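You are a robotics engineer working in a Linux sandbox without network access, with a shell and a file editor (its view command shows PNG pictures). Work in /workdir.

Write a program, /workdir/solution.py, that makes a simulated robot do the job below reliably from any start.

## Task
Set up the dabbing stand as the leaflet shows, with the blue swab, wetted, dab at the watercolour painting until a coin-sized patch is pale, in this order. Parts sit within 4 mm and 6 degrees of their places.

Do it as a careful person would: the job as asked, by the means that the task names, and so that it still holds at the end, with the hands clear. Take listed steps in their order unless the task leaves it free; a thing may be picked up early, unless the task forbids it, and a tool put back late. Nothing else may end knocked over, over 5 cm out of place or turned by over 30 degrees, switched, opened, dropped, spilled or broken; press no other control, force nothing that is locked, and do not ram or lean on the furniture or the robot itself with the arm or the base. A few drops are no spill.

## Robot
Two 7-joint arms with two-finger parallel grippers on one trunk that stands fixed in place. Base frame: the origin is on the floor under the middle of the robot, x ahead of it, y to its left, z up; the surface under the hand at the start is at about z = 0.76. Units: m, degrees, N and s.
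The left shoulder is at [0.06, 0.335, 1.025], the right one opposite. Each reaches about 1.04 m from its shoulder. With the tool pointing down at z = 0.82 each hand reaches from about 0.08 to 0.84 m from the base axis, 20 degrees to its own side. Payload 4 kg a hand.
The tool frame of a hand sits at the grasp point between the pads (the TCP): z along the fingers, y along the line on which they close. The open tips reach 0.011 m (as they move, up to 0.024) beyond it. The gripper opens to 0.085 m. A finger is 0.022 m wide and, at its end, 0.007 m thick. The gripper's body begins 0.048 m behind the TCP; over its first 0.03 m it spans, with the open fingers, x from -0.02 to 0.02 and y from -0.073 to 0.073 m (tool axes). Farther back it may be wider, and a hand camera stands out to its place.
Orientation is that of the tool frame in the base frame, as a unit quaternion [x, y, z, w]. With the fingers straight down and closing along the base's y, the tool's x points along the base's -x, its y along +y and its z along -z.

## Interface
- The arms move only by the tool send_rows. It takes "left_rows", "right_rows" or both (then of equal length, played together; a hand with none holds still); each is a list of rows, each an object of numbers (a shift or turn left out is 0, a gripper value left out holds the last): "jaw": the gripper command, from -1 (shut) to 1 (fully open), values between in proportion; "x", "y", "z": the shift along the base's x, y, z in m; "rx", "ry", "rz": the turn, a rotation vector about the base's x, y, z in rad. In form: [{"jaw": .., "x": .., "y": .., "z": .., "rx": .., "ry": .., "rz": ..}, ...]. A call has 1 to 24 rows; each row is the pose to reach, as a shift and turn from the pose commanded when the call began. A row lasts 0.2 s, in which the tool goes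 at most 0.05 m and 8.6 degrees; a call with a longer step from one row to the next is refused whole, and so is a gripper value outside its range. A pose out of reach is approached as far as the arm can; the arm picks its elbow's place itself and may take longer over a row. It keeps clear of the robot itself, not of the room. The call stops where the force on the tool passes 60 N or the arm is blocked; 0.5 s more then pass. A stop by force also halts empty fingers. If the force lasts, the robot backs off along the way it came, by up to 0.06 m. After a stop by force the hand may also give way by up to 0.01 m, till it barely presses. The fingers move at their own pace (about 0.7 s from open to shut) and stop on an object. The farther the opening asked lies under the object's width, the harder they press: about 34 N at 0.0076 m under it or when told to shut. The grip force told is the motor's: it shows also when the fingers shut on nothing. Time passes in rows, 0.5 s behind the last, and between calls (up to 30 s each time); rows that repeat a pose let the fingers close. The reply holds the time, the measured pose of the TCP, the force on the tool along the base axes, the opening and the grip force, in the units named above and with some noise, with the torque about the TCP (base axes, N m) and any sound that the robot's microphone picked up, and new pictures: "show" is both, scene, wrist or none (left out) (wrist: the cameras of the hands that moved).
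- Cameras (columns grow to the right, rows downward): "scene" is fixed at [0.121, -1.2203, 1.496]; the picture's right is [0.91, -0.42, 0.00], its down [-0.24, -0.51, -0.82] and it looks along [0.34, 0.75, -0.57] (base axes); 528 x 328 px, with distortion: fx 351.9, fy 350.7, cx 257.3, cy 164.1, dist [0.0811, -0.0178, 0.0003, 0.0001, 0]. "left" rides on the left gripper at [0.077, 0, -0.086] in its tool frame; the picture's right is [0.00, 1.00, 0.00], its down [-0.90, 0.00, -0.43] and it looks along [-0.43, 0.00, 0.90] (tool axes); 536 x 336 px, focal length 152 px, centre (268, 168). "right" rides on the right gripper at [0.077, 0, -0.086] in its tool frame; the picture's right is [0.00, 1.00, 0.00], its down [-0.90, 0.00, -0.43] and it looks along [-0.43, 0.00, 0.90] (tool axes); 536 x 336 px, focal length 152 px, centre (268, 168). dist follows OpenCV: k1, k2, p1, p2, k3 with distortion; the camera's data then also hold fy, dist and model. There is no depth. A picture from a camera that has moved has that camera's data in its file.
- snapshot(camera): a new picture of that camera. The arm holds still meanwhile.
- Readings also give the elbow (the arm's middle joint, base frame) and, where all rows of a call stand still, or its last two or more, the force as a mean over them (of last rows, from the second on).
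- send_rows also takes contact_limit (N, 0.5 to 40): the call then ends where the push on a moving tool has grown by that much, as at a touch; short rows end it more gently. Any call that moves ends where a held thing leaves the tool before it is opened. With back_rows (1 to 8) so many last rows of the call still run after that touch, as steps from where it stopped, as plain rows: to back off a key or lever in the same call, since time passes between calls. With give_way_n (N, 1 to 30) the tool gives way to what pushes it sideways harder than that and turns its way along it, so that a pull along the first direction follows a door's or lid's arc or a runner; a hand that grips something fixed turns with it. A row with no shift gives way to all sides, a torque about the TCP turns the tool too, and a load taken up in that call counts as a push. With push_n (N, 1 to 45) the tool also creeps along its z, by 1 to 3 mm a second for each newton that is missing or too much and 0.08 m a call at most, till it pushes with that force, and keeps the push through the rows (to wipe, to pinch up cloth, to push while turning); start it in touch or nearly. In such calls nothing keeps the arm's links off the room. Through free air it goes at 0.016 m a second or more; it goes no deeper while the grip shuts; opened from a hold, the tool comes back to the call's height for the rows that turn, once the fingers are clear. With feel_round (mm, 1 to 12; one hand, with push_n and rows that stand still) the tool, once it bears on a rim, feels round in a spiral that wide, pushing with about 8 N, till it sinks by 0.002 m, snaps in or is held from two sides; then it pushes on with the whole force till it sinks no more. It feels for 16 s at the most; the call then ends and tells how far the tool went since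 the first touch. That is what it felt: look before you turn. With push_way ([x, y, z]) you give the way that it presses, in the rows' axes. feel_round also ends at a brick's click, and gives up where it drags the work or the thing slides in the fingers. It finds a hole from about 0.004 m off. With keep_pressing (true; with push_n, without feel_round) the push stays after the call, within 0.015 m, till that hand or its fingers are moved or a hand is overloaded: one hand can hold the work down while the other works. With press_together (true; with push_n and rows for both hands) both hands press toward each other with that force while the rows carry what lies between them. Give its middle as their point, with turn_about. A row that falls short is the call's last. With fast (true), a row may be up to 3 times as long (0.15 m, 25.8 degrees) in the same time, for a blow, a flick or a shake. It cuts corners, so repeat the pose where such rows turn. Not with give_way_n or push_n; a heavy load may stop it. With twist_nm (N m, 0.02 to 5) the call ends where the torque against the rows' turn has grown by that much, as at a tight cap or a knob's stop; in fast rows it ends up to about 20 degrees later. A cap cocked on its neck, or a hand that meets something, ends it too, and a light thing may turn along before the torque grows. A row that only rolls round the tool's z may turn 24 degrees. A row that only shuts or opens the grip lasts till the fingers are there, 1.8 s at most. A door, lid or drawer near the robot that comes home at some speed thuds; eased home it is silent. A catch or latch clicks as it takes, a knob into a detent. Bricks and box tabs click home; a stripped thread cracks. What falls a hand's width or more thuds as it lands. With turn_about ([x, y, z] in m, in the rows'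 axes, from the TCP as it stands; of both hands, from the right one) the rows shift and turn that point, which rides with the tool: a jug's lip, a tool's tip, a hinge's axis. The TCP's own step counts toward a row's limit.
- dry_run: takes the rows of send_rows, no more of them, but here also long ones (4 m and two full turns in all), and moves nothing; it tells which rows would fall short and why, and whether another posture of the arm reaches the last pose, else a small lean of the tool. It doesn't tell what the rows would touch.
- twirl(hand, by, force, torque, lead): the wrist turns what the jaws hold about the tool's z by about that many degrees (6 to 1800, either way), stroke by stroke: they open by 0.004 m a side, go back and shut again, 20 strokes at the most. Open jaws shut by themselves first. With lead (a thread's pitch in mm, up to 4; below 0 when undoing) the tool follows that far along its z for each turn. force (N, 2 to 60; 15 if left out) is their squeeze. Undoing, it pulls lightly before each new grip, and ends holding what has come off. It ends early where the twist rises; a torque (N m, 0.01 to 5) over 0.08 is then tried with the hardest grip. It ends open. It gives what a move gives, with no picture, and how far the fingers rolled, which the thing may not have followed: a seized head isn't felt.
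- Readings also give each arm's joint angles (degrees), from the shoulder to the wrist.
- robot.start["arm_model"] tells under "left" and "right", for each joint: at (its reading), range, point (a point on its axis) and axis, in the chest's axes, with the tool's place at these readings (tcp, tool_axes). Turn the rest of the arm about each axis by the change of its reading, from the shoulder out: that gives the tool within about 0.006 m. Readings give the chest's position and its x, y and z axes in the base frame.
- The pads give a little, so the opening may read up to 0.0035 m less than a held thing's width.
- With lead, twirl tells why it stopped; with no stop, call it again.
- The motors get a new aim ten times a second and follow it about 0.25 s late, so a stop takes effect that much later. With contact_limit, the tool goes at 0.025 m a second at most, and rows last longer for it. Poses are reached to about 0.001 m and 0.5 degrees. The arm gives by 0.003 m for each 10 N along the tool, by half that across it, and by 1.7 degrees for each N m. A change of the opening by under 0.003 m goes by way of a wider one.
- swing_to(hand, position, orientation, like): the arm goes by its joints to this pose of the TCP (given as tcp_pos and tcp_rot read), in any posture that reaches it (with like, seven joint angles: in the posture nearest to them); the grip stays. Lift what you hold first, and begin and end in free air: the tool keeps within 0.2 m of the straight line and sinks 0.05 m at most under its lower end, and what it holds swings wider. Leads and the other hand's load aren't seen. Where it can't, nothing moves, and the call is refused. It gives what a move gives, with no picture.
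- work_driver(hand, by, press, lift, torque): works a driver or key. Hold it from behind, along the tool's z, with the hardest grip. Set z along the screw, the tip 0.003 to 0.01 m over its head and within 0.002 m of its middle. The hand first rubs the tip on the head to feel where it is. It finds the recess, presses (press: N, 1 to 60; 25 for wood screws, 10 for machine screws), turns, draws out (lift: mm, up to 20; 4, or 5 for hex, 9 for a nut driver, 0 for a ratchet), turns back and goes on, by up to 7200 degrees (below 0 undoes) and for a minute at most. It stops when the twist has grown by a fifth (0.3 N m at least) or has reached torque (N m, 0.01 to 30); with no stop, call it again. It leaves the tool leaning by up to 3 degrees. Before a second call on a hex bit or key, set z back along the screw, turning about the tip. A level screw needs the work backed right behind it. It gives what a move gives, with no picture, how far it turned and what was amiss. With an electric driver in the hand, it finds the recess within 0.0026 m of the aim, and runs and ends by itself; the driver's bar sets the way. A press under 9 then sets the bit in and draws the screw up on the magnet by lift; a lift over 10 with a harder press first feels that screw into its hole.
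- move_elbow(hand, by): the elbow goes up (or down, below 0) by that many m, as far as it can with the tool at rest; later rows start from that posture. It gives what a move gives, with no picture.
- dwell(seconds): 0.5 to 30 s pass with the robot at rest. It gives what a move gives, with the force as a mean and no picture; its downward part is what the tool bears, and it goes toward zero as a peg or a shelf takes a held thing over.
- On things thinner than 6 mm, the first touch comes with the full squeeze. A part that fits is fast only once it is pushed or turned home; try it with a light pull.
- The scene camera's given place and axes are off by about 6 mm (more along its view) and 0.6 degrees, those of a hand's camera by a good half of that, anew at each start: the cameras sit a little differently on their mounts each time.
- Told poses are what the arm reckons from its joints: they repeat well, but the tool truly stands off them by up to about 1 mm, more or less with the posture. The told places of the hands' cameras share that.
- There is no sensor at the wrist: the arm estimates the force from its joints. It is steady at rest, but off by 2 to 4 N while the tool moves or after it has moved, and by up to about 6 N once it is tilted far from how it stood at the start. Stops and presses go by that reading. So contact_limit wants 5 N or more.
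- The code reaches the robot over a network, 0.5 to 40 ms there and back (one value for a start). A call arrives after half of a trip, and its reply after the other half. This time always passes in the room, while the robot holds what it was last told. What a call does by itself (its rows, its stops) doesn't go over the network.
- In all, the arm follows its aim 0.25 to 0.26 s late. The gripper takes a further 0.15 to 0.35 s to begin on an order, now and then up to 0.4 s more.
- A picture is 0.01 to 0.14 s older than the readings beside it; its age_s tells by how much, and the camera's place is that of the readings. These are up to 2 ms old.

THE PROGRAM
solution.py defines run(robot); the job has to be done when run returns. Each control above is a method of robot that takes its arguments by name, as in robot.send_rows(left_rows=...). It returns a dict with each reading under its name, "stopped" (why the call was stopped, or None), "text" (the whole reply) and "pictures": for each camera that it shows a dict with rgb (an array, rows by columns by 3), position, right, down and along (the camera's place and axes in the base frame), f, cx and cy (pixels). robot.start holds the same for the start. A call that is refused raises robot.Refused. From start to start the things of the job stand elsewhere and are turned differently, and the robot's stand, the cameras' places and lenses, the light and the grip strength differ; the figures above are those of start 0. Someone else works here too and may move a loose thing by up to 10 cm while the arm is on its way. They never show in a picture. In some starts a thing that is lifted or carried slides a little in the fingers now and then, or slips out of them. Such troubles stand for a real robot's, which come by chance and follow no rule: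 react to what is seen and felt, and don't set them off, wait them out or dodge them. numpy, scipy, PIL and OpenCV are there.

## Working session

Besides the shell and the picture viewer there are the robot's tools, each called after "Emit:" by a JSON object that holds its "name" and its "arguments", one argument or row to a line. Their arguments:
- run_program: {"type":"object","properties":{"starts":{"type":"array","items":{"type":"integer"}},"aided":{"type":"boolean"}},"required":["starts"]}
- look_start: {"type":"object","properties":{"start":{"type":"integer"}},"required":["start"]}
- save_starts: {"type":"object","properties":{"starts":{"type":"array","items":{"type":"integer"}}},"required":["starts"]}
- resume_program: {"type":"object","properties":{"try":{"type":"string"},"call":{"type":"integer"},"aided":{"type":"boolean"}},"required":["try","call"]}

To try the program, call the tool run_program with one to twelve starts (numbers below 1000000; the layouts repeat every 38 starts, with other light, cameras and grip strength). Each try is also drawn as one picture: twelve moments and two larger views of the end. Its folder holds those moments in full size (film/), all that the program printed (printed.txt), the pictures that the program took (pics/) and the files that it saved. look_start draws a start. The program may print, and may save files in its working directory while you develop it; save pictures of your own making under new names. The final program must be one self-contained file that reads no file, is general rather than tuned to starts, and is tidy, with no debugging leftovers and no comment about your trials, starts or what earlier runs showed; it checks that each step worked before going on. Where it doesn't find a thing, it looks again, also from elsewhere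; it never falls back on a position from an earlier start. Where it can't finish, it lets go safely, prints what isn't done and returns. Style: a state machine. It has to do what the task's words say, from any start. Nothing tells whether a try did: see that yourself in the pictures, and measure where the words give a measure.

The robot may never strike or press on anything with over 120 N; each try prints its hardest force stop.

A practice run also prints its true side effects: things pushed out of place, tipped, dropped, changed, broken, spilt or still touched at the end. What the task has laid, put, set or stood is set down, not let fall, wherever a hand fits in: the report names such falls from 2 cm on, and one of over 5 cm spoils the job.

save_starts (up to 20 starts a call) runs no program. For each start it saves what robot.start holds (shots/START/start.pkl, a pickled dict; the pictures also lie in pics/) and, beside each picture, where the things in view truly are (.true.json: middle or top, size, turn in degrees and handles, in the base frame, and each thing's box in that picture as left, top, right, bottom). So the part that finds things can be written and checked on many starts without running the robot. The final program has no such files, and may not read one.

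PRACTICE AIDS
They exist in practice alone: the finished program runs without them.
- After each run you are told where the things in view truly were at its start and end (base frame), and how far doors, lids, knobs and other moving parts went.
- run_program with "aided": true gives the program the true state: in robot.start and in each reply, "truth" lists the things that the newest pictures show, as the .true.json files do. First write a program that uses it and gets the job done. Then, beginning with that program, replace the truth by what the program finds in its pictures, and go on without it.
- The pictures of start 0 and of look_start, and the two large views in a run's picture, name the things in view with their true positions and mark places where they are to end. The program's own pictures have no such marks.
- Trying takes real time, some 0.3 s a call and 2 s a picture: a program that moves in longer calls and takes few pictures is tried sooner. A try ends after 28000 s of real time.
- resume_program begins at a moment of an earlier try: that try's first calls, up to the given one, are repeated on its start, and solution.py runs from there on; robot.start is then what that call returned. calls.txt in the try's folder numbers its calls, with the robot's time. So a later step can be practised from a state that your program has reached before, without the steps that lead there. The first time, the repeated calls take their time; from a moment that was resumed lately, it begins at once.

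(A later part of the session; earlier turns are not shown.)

Emit:
{"name": "run_program", "arguments": {
  "starts": [5015,5033,5027,5006,5018],
  "aided": true
}}

```text
start 5015: the program ran to its end; ended at 374 s after 181 calls; force stops 0; side effects: none; picture: runs/028_start5015/film.png
truly, at the start (base frame, m): stone dabbing stand middle [0.43, -0.155, 0.772], turned 8.0 degrees; pink blotting block middle [0.355, -0.463, 0.774], turned -9.0 degrees; yellow rinse cup middle [0.408, -0.281, 0.782], turned -99.0 degrees; blue water cup middle [0.512, 0.083, 0.788], turned -83.0 degrees; black swab pot middle [0.435, 0.191, 0.78], turned 59.0 degrees; blue swab middle [0.747, 0.288, 0.803], turned -112.0 degrees; watercolour painting middle [0.729, -0.222, 0.761], its own corners [[0.627, -0.074, 0.76], [0.627, -0.37, 0.76], [0.83, -0.37, 0.76], [0.83, -0.074, 0.76]], 100% lying open; blue cup board middle [0.47, 0.078, 0.765], turned -83.0 degrees; yellow cup board middle [0.384, -0.358, 0.765], turned -102.0 degrees; bottom strip of masking tape middle [0.627, -0.156, 0.76], its own corners [[0.615, -0.066, 0.76], [0.615, -0.246, 0.76], [0.639, -0.245, 0.761], [0.638, -0.066, 0.76]], 100% lying open; folded paper towel middle [0.643, -0.338, 0.763], its own corners [[0.567, -0.391, 0.761], [0.638, -0.434, 0.761], [0.636, -0.432, 0.761], [0.566, -0.39, 0.761]], 35% lying open; paint box lid middle [0.75, 0.161, 0.763], turned to 180.0 degrees (shut 0.0, open 180.0); stone swab holder middle [0.747, 0.288, 0.772], turned -112.0 degrees; pencil sketch of a flower middle [0.705, -0.366, 0.76], its own corners [[0.578, -0.236, 0.76], [0.545, -0.448, 0.76], [0.83, -0.497, 0.76], [0.869, -0.279, 0.76]], 100% lying open; round brush no. 6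 middle [0.761, 0.07, 0.77], turned -1.0 degrees; painting rag middle [0.647, 0.458, 0.761], its own corners [[0.528, 0.576, 0.761], [0.536, 0.339, 0.761], [0.757, 0.344, 0.761], [0.75, 0.581, 0.761]], 100% lying open
truly, at the end (base frame, m): stone dabbing stand middle [0.43, -0.155, 0.772], turned 8.0 degrees; blue water cup middle [0.513, -0.142, 0.794], turned -90.0 degrees; blue swab middle [0.747, 0.288, 0.803], turned -112.0 degrees; watercolour painting middle [0.729, -0.222, 0.761], its own corners [[0.627, -0.074, 0.76], [0.627, -0.37, 0.76], [0.83, -0.37, 0.76], [0.83, -0.074, 0.76]], 100% lying open; dabbing stand leaflet middle [0.582, -0.699, 0.893], turned -95.0 degrees; yellow cup board middle [0.384, -0.359, 0.765], turned -102.0 degrees; painting rag middle [0.647, 0.458, 0.761], its own corners [[0.528, 0.576, 0.761], [0.536, 0.339, 0.761], [0.757, 0.344, 0.761], [0.75, 0.581, 0.761]], 100% lying open
truly, parts that move: paint box lid turns from 0 (shut) to 180 (open) degrees: 180 at the start, 180 to 180 on the way, 180 at the end
seat_part: the pink block doesn't sit in its recess
The pink block sits in its recess.
The black pot sits in its recess.
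The yellow cup sits in its recess.
The blue cup sits in its recess.
take_swab: the two views of the holder don't agree
take_swab: the two views of the holder don't agree
take_swab: the two views of the holder don't agree
take_swab: the two views of the holder don't agree
take_swab: the two views of the holder don't agree
take_swab: the two views of the holder don't agree
take_swab: the two views of the holder don't agree
take_swab: the two views of the holder don't agree
take_swab: the two views of the holder don't agree
take_swab: the two views of the holder don't agree
The job is done.

start 5033: the program ran to its end; ended at 415 s after 203 calls; force stops 0; side effects: none; picture: runs/028_start5033/film.png
truly, at the start (base frame, m): stone dabbing stand middle [0.416, -0.049, 0.772], turned 151.0 degrees; pink blotting block middle [0.465, -0.273, 0.78], turned -89.0 degrees; yellow rinse cup middle [0.297, -0.257, 0.782], turned 37.0 degrees; blue water cup middle [0.513, 0.159, 0.788], turned -80.0 degrees; black swab pot middle [0.488, 0.302, 0.78], turned 178.0 degrees; watercolour painting middle [0.729, -0.122, 0.761], its own corners [[0.627, 0.026, 0.76], [0.627, -0.27, 0.76], [0.83, -0.27, 0.76], [0.83, 0.026, 0.76]], 100% lying open; blue cup board middle [0.472, 0.152, 0.765], turned -80.0 degrees; stone swab holder middle [0.738, 0.403, 0.772], turned -83.0 degrees; painting rag middle [0.647, 0.558, 0.761], its own corners [[0.529, 0.676, 0.761], [0.536, 0.439, 0.761], [0.757, 0.444, 0.761], [0.75, 0.681, 0.761]], 100% lying open; paint box lid middle [0.75, 0.261, 0.763], turned to 180.0 degrees (shut 0.0, open 180.0); bottom strip of masking tape middle [0.627, -0.056, 0.76], its own corners [[0.615, 0.034, 0.76], [0.615, -0.146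, 0.76], [0.639, -0.145, 0.761], [0.638, 0.034, 0.76]], 100% lying open; yellow cup board middle [0.444, -0.276, 0.765], turned -90.0 degrees; round brush no. 6 middle [0.761, 0.17, 0.77], turned -1.0 degrees; used cotton swab middle [0.699, -0.011, 0.765], turned -62.0 degrees; folded paper towel middle [0.643, -0.238, 0.763], its own corners [[0.567, -0.291, 0.761], [0.638, -0.334, 0.761], [0.636, -0.332, 0.761], [0.566, -0.29, 0.761]], 35% lying open; watercolour paint box middle [0.753, 0.109, 0.767], turned -89.0 degrees
truly, at the end (base frame, m): stone dabbing stand middle [0.416, -0.049, 0.772], turned 151.0 degrees; pink blotting block middle [0.403, -0.071, 0.786], turned -29.0 degrees; yellow rinse cup middle [0.491, -0.09, 0.794], turned 39.0 degrees; blue water cup middle [0.342, -0.008, 0.794], turned -108.0 degrees; black swab pot middle [0.43, -0.024, 0.792], turned 178.0 degrees; watercolour painting middle [0.729, -0.122, 0.761], its own corners [[0.627, 0.026, 0.76], [0.627, -0.27, 0.76], [0.83, -0.27, 0.76], [0.83, 0.026, 0.76]], 100% lying open; dabbing stand leaflet middle [0.588, -0.604, 0.893], turned -87.0 degrees; painting rag middle [0.647, 0.558, 0.761], its own corners [[0.529, 0.676, 0.761], [0.536, 0.439, 0.761], [0.757, 0.444, 0.761], [0.75, 0.681, 0.761]], 100% lying open; yellow cup board middle [0.444, -0.276, 0.765], turned -90.0 degrees
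truly, parts that move: paint box lid turns from 0 (shut) to 180 (open) degrees: 180 at the start, 180 to 180 on the way, 180 at the end; mister's pump head slides from 0 (shut) to 5 (open) mm: -0 at the start, -0 to -0 on the way, -0 at the end
The pink block sits in its recess.
The black pot sits in its recess.
The yellow cup sits in its recess.
The blue cup sits in its recess.
The swab has left the fingers.
The job is done.

start 5027: the program ran to its end; ended at 360 s after 178 calls; force stops 0; side effects: none; picture: runs/028_start5027/film.png
truly, at the start (base frame, m): stone dabbing stand middle [0.424, 0.011, 0.772], turned -90.0 degrees; pink blotting block middle [0.289, 0.08, 0.774], turned 178.0 degrees; yellow rinse cup middle [0.286, -0.097, 0.782], turned -70.0 degrees; blue water cup middle [0.47, 0.187, 0.788], turned -27.0 degrees; black swab pot middle [0.258, 0.15, 0.78], turned -66.0 degrees; blue swab middle [0.68, 0.461, 0.803], turned -90.0 degrees; watercolour painting middle [0.679, -0.072, 0.761], its own corners [[0.577, 0.076, 0.76], [0.577, -0.22, 0.76], [0.78, -0.22, 0.76], [0.78, 0.076, 0.76]], 100% lying open; bottom strip of masking tape middle [0.577, -0.006, 0.76], its own corners [[0.565, 0.084, 0.76], [0.565, -0.096, 0.76], [0.589, -0.095, 0.761], [0.588, 0.084, 0.76]], 100% lying open; folded paper towel middle [0.593, -0.188, 0.763], its own corners [[0.517, -0.241, 0.761], [0.588, -0.283, 0.761], [0.586, -0.282, 0.761], [0.516, -0.24, 0.761]], 35% lying open; used cotton swab middle [0.649, 0.039, 0.765], turned -62.0 degrees; yellow cup board middle [0.387, -0.253, 0.765], turned -98.0 degrees; right strip of masking tape middle [0.678, -0.076, 0.761], its own corners [[0.578, -0.066, 0.76], [0.578,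 -0.089, 0.761], [0.778, -0.087, 0.761], [0.779, -0.064, 0.76]], 100% lying open; blue cup board middle [0.439, 0.21, 0.765], turned -87.0 degrees; pencil sketch of a flower middle [0.655, -0.216, 0.76], its own corners [[0.528, -0.086, 0.76], [0.495, -0.298, 0.76], [0.78, -0.347, 0.76], [0.819, -0.129, 0.76]], 100% lying open; left strip of masking tape middle [0.694, 0.074, 0.761], its own corners [[0.566, 0.086, 0.76], [0.566, 0.061, 0.76], [0.817, 0.064, 0.76], [0.826, 0.087, 0.76]], 100% lying open; watercolour paint box middle [0.703, 0.159, 0.767], turned -89.0 degrees
truly, at the end (base frame, m): stone dabbing stand middle [0.424, 0.011, 0.772], turned -90.0 degrees; pink blotting block middle [0.45, 0.011, 0.786], turned 91.0 degrees; yellow rinse cup middle [0.424, 0.097, 0.794], turned -70.0 degrees; blue water cup middle [0.425, -0.074, 0.794], turned -41.0 degrees; black swab pot middle [0.397, 0.011, 0.792], turned -118.0 degrees; watercolour painting middle [0.679, -0.072, 0.761], its own corners [[0.577, 0.076, 0.76], [0.577, -0.22, 0.76], [0.78, -0.22, 0.76], [0.78, 0.076, 0.76]], 100% lying open; dabbing stand leaflet middle [0.603, -0.566, 0.893], turned -92.0 degrees; painting rag middle [0.597, 0.608, 0.761], its own corners [[0.479, 0.727, 0.761], [0.486, 0.489, 0.761], [0.707, 0.494, 0.761], [0.7, 0.731, 0.761]], 100% lying open; yellow cup board middle [0.387, -0.253, 0.765], turned -98.0 degrees; stone swab holder middle [0.68, 0.461, 0.772], turned -90.0 degrees
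truly, parts that move: paint box lid turns from 0 (shut) to 180 (open) degrees: 180 at the start, 180 to 180 on the way, 180 at the end
The pink block sits in its recess.
The black pot sits in its recess.
The yellow cup sits in its recess.
The blue cup sits in its recess.
The job is done.

start 5006: the program ran to its end; ended at 319 s after 170 calls; force stops 0; side effects: none; picture: runs/028_start5006/film.png
truly, at the start (base frame, m): stone dabbing stand middle [0.487, -0.16, 0.772], turned -95.0 degrees; pink blotting block middle [0.362, -0.026, 0.774], turned 147.0 degrees; yellow rinse cup middle [0.346, -0.253, 0.782], turned -90.0 degrees; blue water cup middle [0.519, 0.107, 0.788], turned -80.0 degrees; black swab pot middle [0.412, 0.061, 0.786], turned -169.0 degrees; watercolour painting middle [0.729, -0.222, 0.761], its own corners [[0.627, -0.073, 0.76], [0.627, -0.37, 0.76], [0.83, -0.37, 0.76], [0.83, -0.073, 0.76]], 100% lying open; blue cup board middle [0.478, 0.1, 0.765], turned -80.0 degrees; bottom strip of masking tape middle [0.627, -0.156, 0.76], its own corners [[0.615, -0.065, 0.76], [0.615, -0.246, 0.76], [0.639, -0.245, 0.761], [0.638, -0.065, 0.76]], 100% lying open; paint box lid middle [0.75, 0.161, 0.763], turned to 180.0 degrees (shut 0.0, open 180.0); stone swab holder middle [0.739, 0.292, 0.772], turned -72.0 degrees; yellow cup board middle [0.427, -0.385, 0.765], turned -82.0 degrees; round brush no. 6 middle [0.761, 0.07, 0.77], turned -1.0 degrees; folded paper towel middle [0.643, -0.338, 0.763], its own corners [[0.567, -0.391, 0.761], [0.638, -0.433, 0.761], [0.636, -0.432, 0.761], [0.566, -0.39, 0.761]], 35% lying open; watercolour paint box middle [0.753, 0.009, 0.767], turned -89.0 degrees;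 painting rag middle [0.647, 0.458, 0.761], its own corners [[0.528, 0.577, 0.761], [0.536, 0.339, 0.761], [0.757, 0.344, 0.761], [0.75, 0.581, 0.761]], 100% lying open; right strip of masking tape middle [0.728, -0.226, 0.761], its own corners [[0.628, -0.216, 0.76], [0.628, -0.239, 0.761], [0.828, -0.236, 0.761], [0.829, -0.214, 0.76]], 100% lying open
truly, at the end (base frame, m): stone dabbing stand middle [0.487, -0.16, 0.772], turned -95.0 degrees; pink blotting block middle [0.515, -0.162, 0.786], turned 85.0 degrees; yellow rinse cup middle [0.494, -0.075, 0.794], turned -96.0 degrees; blue water cup middle [0.48, -0.245, 0.794], turned -115.0 degrees; black swab pot middle [0.459, -0.157, 0.792], turned 171.0 degrees; watercolour painting middle [0.729, -0.222, 0.761], its own corners [[0.627, -0.073, 0.76], [0.627, -0.37, 0.76], [0.83, -0.37, 0.76], [0.83, -0.073, 0.76]], 100% lying open; yellow cup board middle [0.427, -0.385, 0.765], turned -82.0 degrees; dabbing stand leaflet middle [0.599, -0.698, 0.893], turned -94.0 degrees; painting rag middle [0.647, 0.458, 0.761], its own corners [[0.528, 0.577, 0.761], [0.536, 0.339, 0.761], [0.757, 0.344, 0.761], [0.75, 0.581, 0.761]], 100% lying open
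truly, parts that move: paint box lid turns from 0 (shut) to 180 (open) degrees: 180 at the start, 180 to 180 on the way, 180 at the end
The pink block sits in its recess.
The black pot sits in its recess.
The yellow cup sits in its recess.
The blue cup sits in its recess.
The job is done.

start 5018: the program ran to its end; ended at 327 s after 174 calls; force stops 0; side effects: none; picture: runs/028_start5018/film.png
truly, at the start (base frame, m): stone dabbing stand middle [0.479, -0.144, 0.772], turned -92.0 degrees; pink blotting block middle [0.318, -0.174, 0.774], turned 32.0 degrees; yellow rinse cup middle [0.329, -0.267, 0.782], turned 143.0 degrees; blue water cup middle [0.452, 0.106, 0.788], turned -122.0 degrees; black swab pot middle [0.352, -0.071, 0.78], turned 139.0 degrees; blue swab middle [0.77, 0.286, 0.803], turned -114.0 degrees; watercolour painting middle [0.729, -0.222, 0.761], its own corners [[0.627, -0.074, 0.76], [0.627, -0.37, 0.76], [0.83, -0.37, 0.76], [0.83, -0.074, 0.76]], 100% lying open; bottom strip of masking tape middle [0.627, -0.156, 0.76], its own corners [[0.615, -0.066, 0.76], [0.615, -0.246, 0.76], [0.639, -0.245, 0.761], [0.638, -0.066, 0.76]], 100% lying open; folded paper towel middle [0.643, -0.338, 0.763], its own corners [[0.567, -0.391, 0.761], [0.638, -0.434, 0.761], [0.636, -0.432, 0.761], [0.566, -0.39, 0.761]], 35% lying open; blue cup board middle [0.494, 0.084, 0.765], turned -100.0 degrees; yellow cup board middle [0.431, -0.416, 0.765], turned -73.0 degrees; pencil sketch of a flower middle [0.705, -0.366, 0.76], its own corners [[0.578, -0.236, 0.76], [0.545, -0.448, 0.76], [0.83, -0.497, 0.76], [0.869, -0.279, 0.76]], 100% lying open; used cotton swab middle [0.699, -0.111, 0.765], turned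 -62.0 degrees; paint box lid middle [0.75, 0.161, 0.763], turned to 180.0 degrees (shut 0.0, open 180.0); left strip of masking tape middle [0.744, -0.076, 0.761], its own corners [[0.616, -0.064, 0.76], [0.616, -0.089, 0.76], [0.867, -0.086, 0.76], [0.876, -0.063, 0.76]], 100% lying open; stone swab holder middle [0.77, 0.286, 0.772], turned -114.0 degrees
truly, at the end (base frame, m): stone dabbing stand middle [0.479, -0.144, 0.772], turned -92.0 degrees; pink blotting block middle [0.505, -0.145, 0.786], turned 88.0 degrees; yellow rinse cup middle [0.482, -0.06, 0.794], turned 142.0 degrees; blue water cup middle [0.476, -0.23, 0.794], turned -155.0 degrees; black swab pot middle [0.451, -0.144, 0.792], turned 137.0 degrees; watercolour painting middle [0.729, -0.222, 0.761], its own corners [[0.627, -0.074, 0.76], [0.627, -0.37, 0.76], [0.83, -0.37, 0.76], [0.83, -0.074, 0.76]], 100% lying open; yellow cup board middle [0.431, -0.416, 0.765], turned -73.0 degrees; dabbing stand leaflet middle [0.654, -0.72, 0.893], turned -90.0 degrees; painting rag middle [0.647, 0.458, 0.761], its own corners [[0.528, 0.576, 0.761], [0.536, 0.339, 0.761], [0.757, 0.344, 0.761], [0.75, 0.581, 0.761]], 100% lying open
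truly, parts that move: paint box lid turns from 0 (shut) to 180 (open) degrees: 180 at the start, 180 to 180 on the way, 180 at the end; mister's pump head slides from 0 (shut) to 5 (open) mm: -0 at the start, -0 to -0 on the way, -0 at the end
The pink block sits in its recess.
The black pot sits in its recess.
The yellow cup sits in its recess.
The blue cup sits in its recess.
The job is done.
```

```bash
cd /workdir/dev; ls; cat mk.sh; wc -l vis.py motion.py job.py; python3 r.py 028_start5015 105 135
```

```text
a1.py
a2.py
cmp.py
cmp2.py
cmp3.py
ds.py
e1.py
e2.py
e3.py
e4.py
e5.py
e6.py
e7.py
e8.py
e9.py
ed.py
final_027.py
job.py
job_019.py
job_021.py
job_023.py
job_025.py
keys.py
mk.sh
motion.py
motion_025.py
p1.py
r.py
rec.py
t1.py
t10.py
t11.py
t12.py
t13.py
t14.py
t15.py
t16.py
t17.py
t18.py
t19.py
t2.py
t20.py
t21.py
t22.py
t23.py
t24.py
t25.py
t26.py
t27.py
t28.py
t29.py
t3.py
t30.py
t31.py
t32.py
t33.py
t34.py
t4.py
t40.py
t41.py
t42.py
t43.py
t44.py
t45.py
t46.py
t47.py
t48.py
t5.py
t50.py
t51.py
t52.py
t53.py
t54.py
t6.py
t7.py
t8.py
t9.py
tail.py
u.py
vis.py
vis_021.py
vis_023.py
vis_025.py
x1.py
x2.py
x3.py
xdab.py
xlib.py
xlib2.py
#!/bin/bash
# mk.sh final | dev [STOP_AT] [extra.py]
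cd /workdir/dev
if [ "$1" = final ]; then cat vis.py motion.py job.py > ../solution.py
else cat vis.py motion.py job.py tail.py $3 > ../solution.py; [ -n "$2" ] && sed -i "s/^STOP_AT=None/STOP_AT='$2'/" ../solution.py; fi
python3 -c "import sys;sys.path.insert(0,'/workdir');sys.dont_write_bytecode=True;import solution" && echo built
  537 vis.py
  174 motion.py
  771 job.py
 1482 total
105 203s use/go_home/withdraw/go r [ 0.5143 -0.1432  0.8897] y-22 t0.3 w0.0645 F [ 0. -0. -1.]   
106 204s use/go_home/withdraw/go r [ 0.5144 -0.1432  0.9501] y-22 t0.3 w0.0645 F [ 0. -0. -1.]   
107 206s use/go_home/withdraw/go r [ 0.3997 -0.2195  1.1002] y-0 t0.4 w0.0645 F [ 1. -0. -0.]   
108 207s check_stand/use/go_home r [ 0.3999 -0.2195  1.1   ] y-0 t0.4 w0.0645 F [ 0. -1. -0.]   
109 209s check_stand/look r [ 0.47   -0.1509  0.9497] y6 t0.3 w0.0645 F [ 1. -1.  1.]   
      fit fit_stand stand 1 [ 0.4302 -0.1557  0.784 ] 8.3 m1.00 v0.42 err [ 0.2149 -0.6588  0.    ] 0.3
      fit fit_stand stand 1 [ 0.4302 -0.1557  0.784 ] 8.3 m1.00 v0.42 err [ 0.2122 -0.6658  0.    ] 0.3
      fit fit_part pink block 1 [ 0.427  -0.1292  0.8   ] 8.4 m1.00 v1.00 err [ 0.0452 -1.1692  0.0212] 0.4
      fit fit_part black pot 1 [ 0.4346 -0.1843  0.812 ] 8.3 m1.00 v1.00 err [ 0.5861 -1.3113 -0.0039] 76.3
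      fit fit_part yellow cup 1 [ 0.3453 -0.1682  0.816 ] 8.3 m0.95 v1.00 err [ 0.3078 -1.2463  0.0066] 84.3
      fit fit_part blue cup 1 [ 0.514  -0.1436  0.816 ] 8.3 m0.84 v1.00 err [ 1.0029 -1.6229  0.0008] -81.7
110 210s use/go_home/withdraw/go r [ 0.3994 -0.2201  1.1001] y0 t0.3 w0.0645 F [ 1.  1. -1.]   
111 211s choose_patch/look_for/use/go_home r [ 0.3995 -0.2198  1.0998] y0 t0.2 w0.0645 F [ 1.  0. -1.]   
112 213s choose_patch/look_for/look r [ 0.56   -0.1997  1.0794] y-0 t14.9 w0.0645 F [ 2. -0. -0.]   
113 216s choose_patch/look r [ 0.7235 -0.1522  0.8899] y-5 t0.3 w0.0645 F [ 0. -0. -0.]   
114 218s choose_patch/look r [ 0.7336 -0.1347  0.815 ] y-4 t0.1 w0.0645 F [ 0. -0.  1.]   
115 219s look_for/use/withdraw/go r [ 0.7338 -0.1342  0.8897] y-4 t0.2 w0.0645 F [ 1. -0. -2.]   
116 220s look_for/use/withdraw/go r [ 0.702  -0.1439  0.9506] y-4 t0.2 w0.0645 F [ 1. -1. -1.]   
117 224s look_for/use/withdraw/go r [ 0.3291 -0.5804  1.02  ] y-70 t0.0 w0.0645 F [1. 0. 0.]   
118 227s use/go_home/withdraw/go l [0.3998 0.2203 1.0997] y-0 t0.3 w0.0465 F [-0.  0.  1.]   
119 228s swab_in_holder/look_for/use/go_home l [0.4003 0.22   1.0999] y0 t0.2 w0.0465 F [-1. -1. -0.]   
120 230s ke_swab/swab_in_holder/look_for/look l [0.5602 0.2    1.0796] y0 t14.7 w0.0465 F [-0.  1.  0.]   
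      fit fit_rough swab holder 1 [0.7461 0.2881 0.7842] 68.5 m0.95 v1.00 err [-0.8806  0.1326  0.1539] 0.5
      fit fit_rough swab holder 1 [0.7453 0.2884 0.7842] 70.8 m0.27 v1.00 err [-1.7036  0.3797  0.1521] 2.8
      fit fit_rough swab holder 1 [0.7462 0.2882 0.7842] 158.3 m0.95 v1.00 err [-0.7844  0.1502  0.1573] -89.7
      fit fit_rough swab holder 1 [0.7901 0.0005 0.784 ] -0.3 m0.40 v1.00 err [  43.0873 -287.5186   -0.0401] -68.3
      fit fit_rough swab holder 1 [ 0.7894 -0.0029  0.7838] 4.5 m0.37 v1.00 err [  42.4342 -290.8989   -0.2081] -63.5
      fit fit_rough swab holder 1 [0.7903 0.0084 0.784 ] 71.9 m0.53 v1.00 err [  43.3459 -279.6157    0.0499] 3.9
      fit fit_rough swab holder 1 [ 0.4702 -0.179   0.7845] 0.5 m0.50 v1.00 err [-276.8395 -467.0393    0.4853] -67.5
      fit fit_rough swab holder 1 [ 0.4703 -0.1814  0.7838] 8.7 m0.40 v1.00 err [-276.6698 -469.3794   -0.2354] -59.3
      fit fit_rough swab holder 1 [ 0.4668 -0.1786  0.784 ] 72.7 m0.22 v1.00 err [-280.248  -466.6467    0.0226] 4.7
      fit fit_rough swab holder 1 [ 0.6215 -0.0616  0.7838] -8.2 m0.18 v1.00 err [-125.4632 -349.6465   -0.2369] -76.2
      fit fit_rough swab holder 1 [ 0.6241 -0.0623  0.784 ] 34.8 m0.18 v1.00 err [-122.9294 -350.2578   -0.0159] -33.2
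      fit fit_rough swab holder 1 [ 0.624  -0.0616  0.784 ] 54.5 m0.15 v1.00 err [-122.9551 -349.5868    0.0429] -13.5
      fit fit_rough swab holder 1 [ 0.5239 -0.0974  0.784 ] 8.1 m0.10 v1.00 err [-223.1371 -385.3614   -0.0185] -59.9
      fit fit_rough swab holder 1 [ 0.5277 -0.0997  0.7839] 19.2 m0.27 v1.00 err [-219.2836 -387.72     -0.1294] -48.8
      fit fit_rough swab holder 1 [ 0.5235 -0.0985  0.7838] 76.5 m0.22 v1.00 err [-223.5283 -386.5186   -0.2336] 8.5
      fit fit_rough swab holder 1 [ 0.7918 -0.0539  0.7841] -16.6 m0.47 v1.00 err [  44.8164 -341.8775    0.0721] -84.6
      fit fit_rough swab holder 1 [ 0.7922 -0.0491  0.7841] 17.4 m0.55 v1.00 err [  45.2099 -337.1112    0.0547] -50.6
      fit fit_rough swab holder 1 [ 0.7913 -0.0609  0.7841] 54.5 m0.47 v1.00 err [  44.3089 -348.8523    0.1311] -13.5
      fit fit_rough swab holder 1 [ 0.7043 -0.0023  0.784 ] 3.8 m0.45 v1.00 err [ -42.6986 -290.2507   -0.0153] -64.2
      fit fit_rough swab holder 1 [ 0.7102 -0.0024  0.7839] 2.8 m0.33 v1.00 err [ -36.8405 -290.3522   -0.0989] -65.2
      fit fit_rough swab holder 1 [ 0.7126 -0.0018  0.784 ] 89.7 m0.35 v1.00 err [ -34.3709 -289.8029   -0.0416] 21.7
      fit fit_rough swab holder 1 [ 0.6338 -0.1239  0.7839] 0.4 m0.52 v1.00 err [-113.2312 -411.9314   -0.139 ] -67.6
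      fit fit_rough swab holder 1 [ 0.6308 -0.1283  0.7841] 37.2 m0.43 v1.00 err [-116.151  -416.254     0.1143] -30.8
      fit fit_rough swab holder 1 [ 0.6233 -0.1394  0.7843] 88.2 m0.15 v1.00 err [-123.6902 -427.4007    0.3142] 20.2
      fit fit_rough swab holder 1 [0.5584 0.5358 0.7838] 2.2 m0.50 v1.00 err [-188.588   247.8311   -0.1901] -65.8
      fit fit_rough swab holder 1 [0.5612 0.5488 0.7842] 30.5 m0.10 v1.00 err [-185.8443  260.8247    0.1854] -37.5
      fit fit_rough swab holder 1 [0.5483 0.5395 0.7838] 92.9 m0.10 v1.00 err [-198.7337  251.4793   -0.1756] 24.9
      fit fit_rough swab holder 1 [0.6397 0.205  0.7839] 3.0 m0.32 v1.00 err [-107.2689  -82.9772   -0.0924] -65.0
      fit fit_rough swab holder 1 [0.6304 0.2067 0.7839] 12.8 m0.15 v1.00 err [-116.5899  -81.3142   -0.0985] -55.2
      fit fit_rough swab holder 1 [0.642  0.2055 0.7841] 85.8 m0.37 v1.00 err [-105.0275  -82.4726    0.0528] 17.8
121 233s use/go_home/withdraw/go l [0.3994 0.2198 1.1004] y0 t0.1 w0.0465 F [ 2. -2. -1.]   
122 234s take_swab/swab_in_holder/use/go_home l [0.3997 0.2199 1.1004] y0 t0.0 w0.0465 F [ 1. -2. -1.]   
123 237s take_swab/swab_in_holder/look l [0.731  0.247  0.8994] y76 t7.9 w0.0603 F [-1.  1.  2.]   
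      fit fit_rough swab holder 1 [0.749  0.2887 0.784 ] 68.3 m1.00 v1.00 err [2.033  0.7385 0.    ] 0.3
      fit fit_rough swab holder 1 [0.7486 0.289  0.784 ] 68.4 m1.00 v1.00 err [1.6234 1.0278 0.    ] 0.4
      fit fit_rough swab holder 1 [0.749  0.2887 0.784 ] 158.3 m1.00 v1.00 err [2.0274 0.7427 0.    ] -89.7
      fit fit_rough swab holder 1 [0.749  0.2887 0.784 ] -21.7 m1.00 v1.00 err [2.0315 0.7372 0.    ] -89.7
      fit fit_rough swab holder 1 [0.751  0.2871 0.784 ] 48.6 m0.25 v1.00 err [ 4.0188 -0.9147  0.    ] -19.4
      fit fit_rough swab holder 1 [0.749  0.2887 0.784 ] 68.3 m1.00 v1.00 err [2.0269 0.7497 0.    ] 0.3
      fit fit_rough swab holder 1 [0.7679 0.1966 0.784 ] 27.1 m0.35 v1.00 err [ 20.9249 -91.3896   0.    ] -40.9
      fit fit_rough swab holder 1 [0.761  0.1932 0.784 ] 25.6 m0.33 v1.00 err [ 13.9761 -94.7591   0.    ] -42.4
      fit fit_rough swab holder 1 [0.7705 0.1956 0.784 ] 71.8 m0.30 v1.00 err [ 23.4744 -92.3668   0.    ] 3.8
      fit fit_rough swab holder 1 [0.7322 0.3649 0.784 ] -2.0 m0.40 v1.00 err [-14.7819  76.8737   0.    ] -70.0
      fit fit_rough swab holder 1 [0.7306 0.3664 0.784 ] 9.1 m0.37 v1.00 err [-16.4255  78.4446   0.    ] -58.9
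      fit fit_rough swab holder 1 [0.7328 0.3522 0.784 ] 52.8 m0.17 v1.00 err [-14.182   64.1604   0.    ] -15.2
124 241s take_swab/swab_in_holder/look l [0.7076 0.2849 0.8668] y6 t34.8 w0.0405 F [-0. -0.  1.]   
      fit swab_in_holder swab holder 2 [0.7481 0.2868 0.784 ] 67.7 m0.52 v1.00 err [ 1.0682 -1.2331  0.    ] -0.3
125 242s use/go_home/withdraw/go l [0.7077 0.2838 0.8906] y6 t35.0 w0.0405 F [-0. -0. -0.]   
126 244s use/go_home/withdraw/go l [0.7074 0.2842 0.9501] y6 t35.0 w0.0405 F [-1. -2.  0.]   
127 246s use/go_home/withdraw/go l [0.3991 0.2205 1.1008] y-0 t0.3 w0.0405 F [0. 0. 0.]   
128 247s take_swab/swab_in_holder/use/go_home l [0.3999 0.2195 1.1001] y-0 t0.0 w0.0405 F [ 0. -0.  0.]   
129 251s take_swab/swab_in_holder/look l [0.7395 0.2501 0.8997] y76 t8.2 w0.0603 F [0. 1. 0.]   
      fit fit_rough swab holder 1 [0.7494 0.2885 0.784 ] 68.0 m0.98 v1.00 err [2.3623 0.5203 0.    ] -0.0
      fit fit_rough swab holder 1 [0.7494 0.2885 0.784 ] 68.0 m0.98 v1.00 err [2.3584 0.5055 0.    ] -0.0
      fit fit_rough swab holder 1 [0.7494 0.2885 0.784 ] 158.0 m0.98 v1.00 err [2.362  0.5196 0.    ] 90.0
      fit fit_rough swab holder 1 [0.7494 0.2885 0.784 ] -22.0 m0.98 v1.00 err [2.3551 0.5103 0.    ] 90.0
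      fit fit_rough swab holder 1 [0.7494 0.2885 0.784 ] 68.0 m0.98 v1.00 err [2.3661 0.519  0.    ] 0.0
      fit fit_rough swab holder 1 [0.7494 0.2885 0.784 ] 68.0 m0.98 v1.00 err [2.3623 0.5112 0.    ] -0.0
      fit fit_rough swab holder 1 [0.7776 0.2019 0.784 ] 26.8 m0.43 v1.00 err [ 30.6458 -86.1347   0.    ] -41.2
      fit fit_rough swab holder 1 [0.7787 0.199  0.784 ] 38.1 m0.27 v1.00 err [ 31.6624 -88.9673   0.    ] -29.9
      fit fit_rough swab holder 1 [0.7832 0.2026 0.784 ] 68.0 m0.37 v1.00 err [ 36.1773 -85.4074   0.    ] -0.0
      fit fit_rough swab holder 1 [0.7339 0.3637 0.784 ] -1.6 m0.48 v0.87 err [-13.1326  75.7452   0.    ] -69.6
      fit fit_rough swab holder 1 [0.7314 0.3567 0.784 ] 35.8 m0.20 v0.90 err [-15.6353  68.7089   0.    ] -32.2
      fit fit_rough swab holder 1 [0.7337 0.3553 0.784 ] 71.5 m0.25 v0.93 err [-13.2982  67.2513   0.    ] 3.5
130 255s take_swab/swab_in_holder/look l [0.7077 0.2838 0.8667] y6 t34.8 w0.0405 F [-0. -1.  2.]   
      fit swab_in_holder swab holder 2 [0.7484 0.2863 0.784 ] 67.8 m0.50 v1.00 err [ 1.4073 -1.7143  0.    ] -0.2
131 256s use/go_home/withdraw/go l [0.7084 0.2843 0.8905] y6 t34.9 w0.0405 F [-2. -1. -2.]   
132 258s use/go_home/withdraw/go l [0.7079 0.284  0.9504] y6 t34.8 w0.0405 F [ 0. -1.  0.]   
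133 260s use/go_home/withdraw/go l [0.3997 0.2202 1.1004] y-0 t0.4 w0.0405 F [ 1.  0. -0.]   
134 261s take_swab/swab_in_holder/use/go_home l [0.3998 0.22   1.1   ] y-0 t0.3 w0.0405 F [ 1.  1. -2.]   
135 265s take_swab/swab_in_holder/look l [0.7398 0.2498 0.9004] y76 t8.0 w0.0603 F [0. 1. 0.]   
      fit fit_rough swab holder 1 [0.7499 0.2878 0.784 ] 67.9 m0.98 v1.00 err [ 2.8525 -0.1728  0.    ] -0.1
      fit fit_rough swab holder 1 [0.7498 0.2878 0.784 ] 67.9 m0.98 v1.00 err [ 2.8372 -0.1657  0.    ] -0.1
      fit fit_rough swab holder 1 [0.7498 0.2878 0.784 ] 157.9 m0.98 v1.00 err [ 2.8386 -0.1611  0.    ] 89.9
      fit fit_rough swab holder 1 [0.7498 0.2878 0.784 ] -22.1 m0.98 v1.00 err [ 2.842  -0.1694  0.    ] 89.9
      fit fit_rough swab holder 1 [0.7498 0.2879 0.784 ] 67.8 m0.98 v1.00 err [ 2.8267 -0.1491  0.    ] -0.2
      fit fit_rough swab holder 1 [0.7499 0.2878 0.784 ] 67.9 m0.98 v1.00 err [ 2.8512 -0.162   0.    ] -0.1
      fit fit_rough swab holder 1 [0.7806 0.2028 0.784 ] 27.1 m0.45 v1.00 err [ 33.589 -85.181   0.   ] -40.9
      fit fit_rough swab holder 1 [0.7826 0.1994 0.784 ] 67.5 m0.35 v1.00 err [ 35.5811 -88.5653   0.    ] -0.5
      fit fit_rough swab holder 1 [0.7832 0.2013 0.784 ] 68.1 m0.40 v1.00 err [ 36.166  -86.6591   0.    ] 0.1
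      fit fit_rough swab holder 1 [0.7372 0.3449 0.784 ] 19.1 m0.22 v1.00 err [-9.8203 56.916   0.    ] -48.9
      fit fit_rough swab holder 1 [0.7342 0.3628 0.784 ] -1.9 m0.49 v0.85 err [-12.8296  74.7835   0.    ] -69.9
      fit fit_rough swab holder 1 [0.7448 0.3454 0.784 ] 71.8 m0.27 v1.00 err [-2.2395 57.3525  0.    ] 3.8
```

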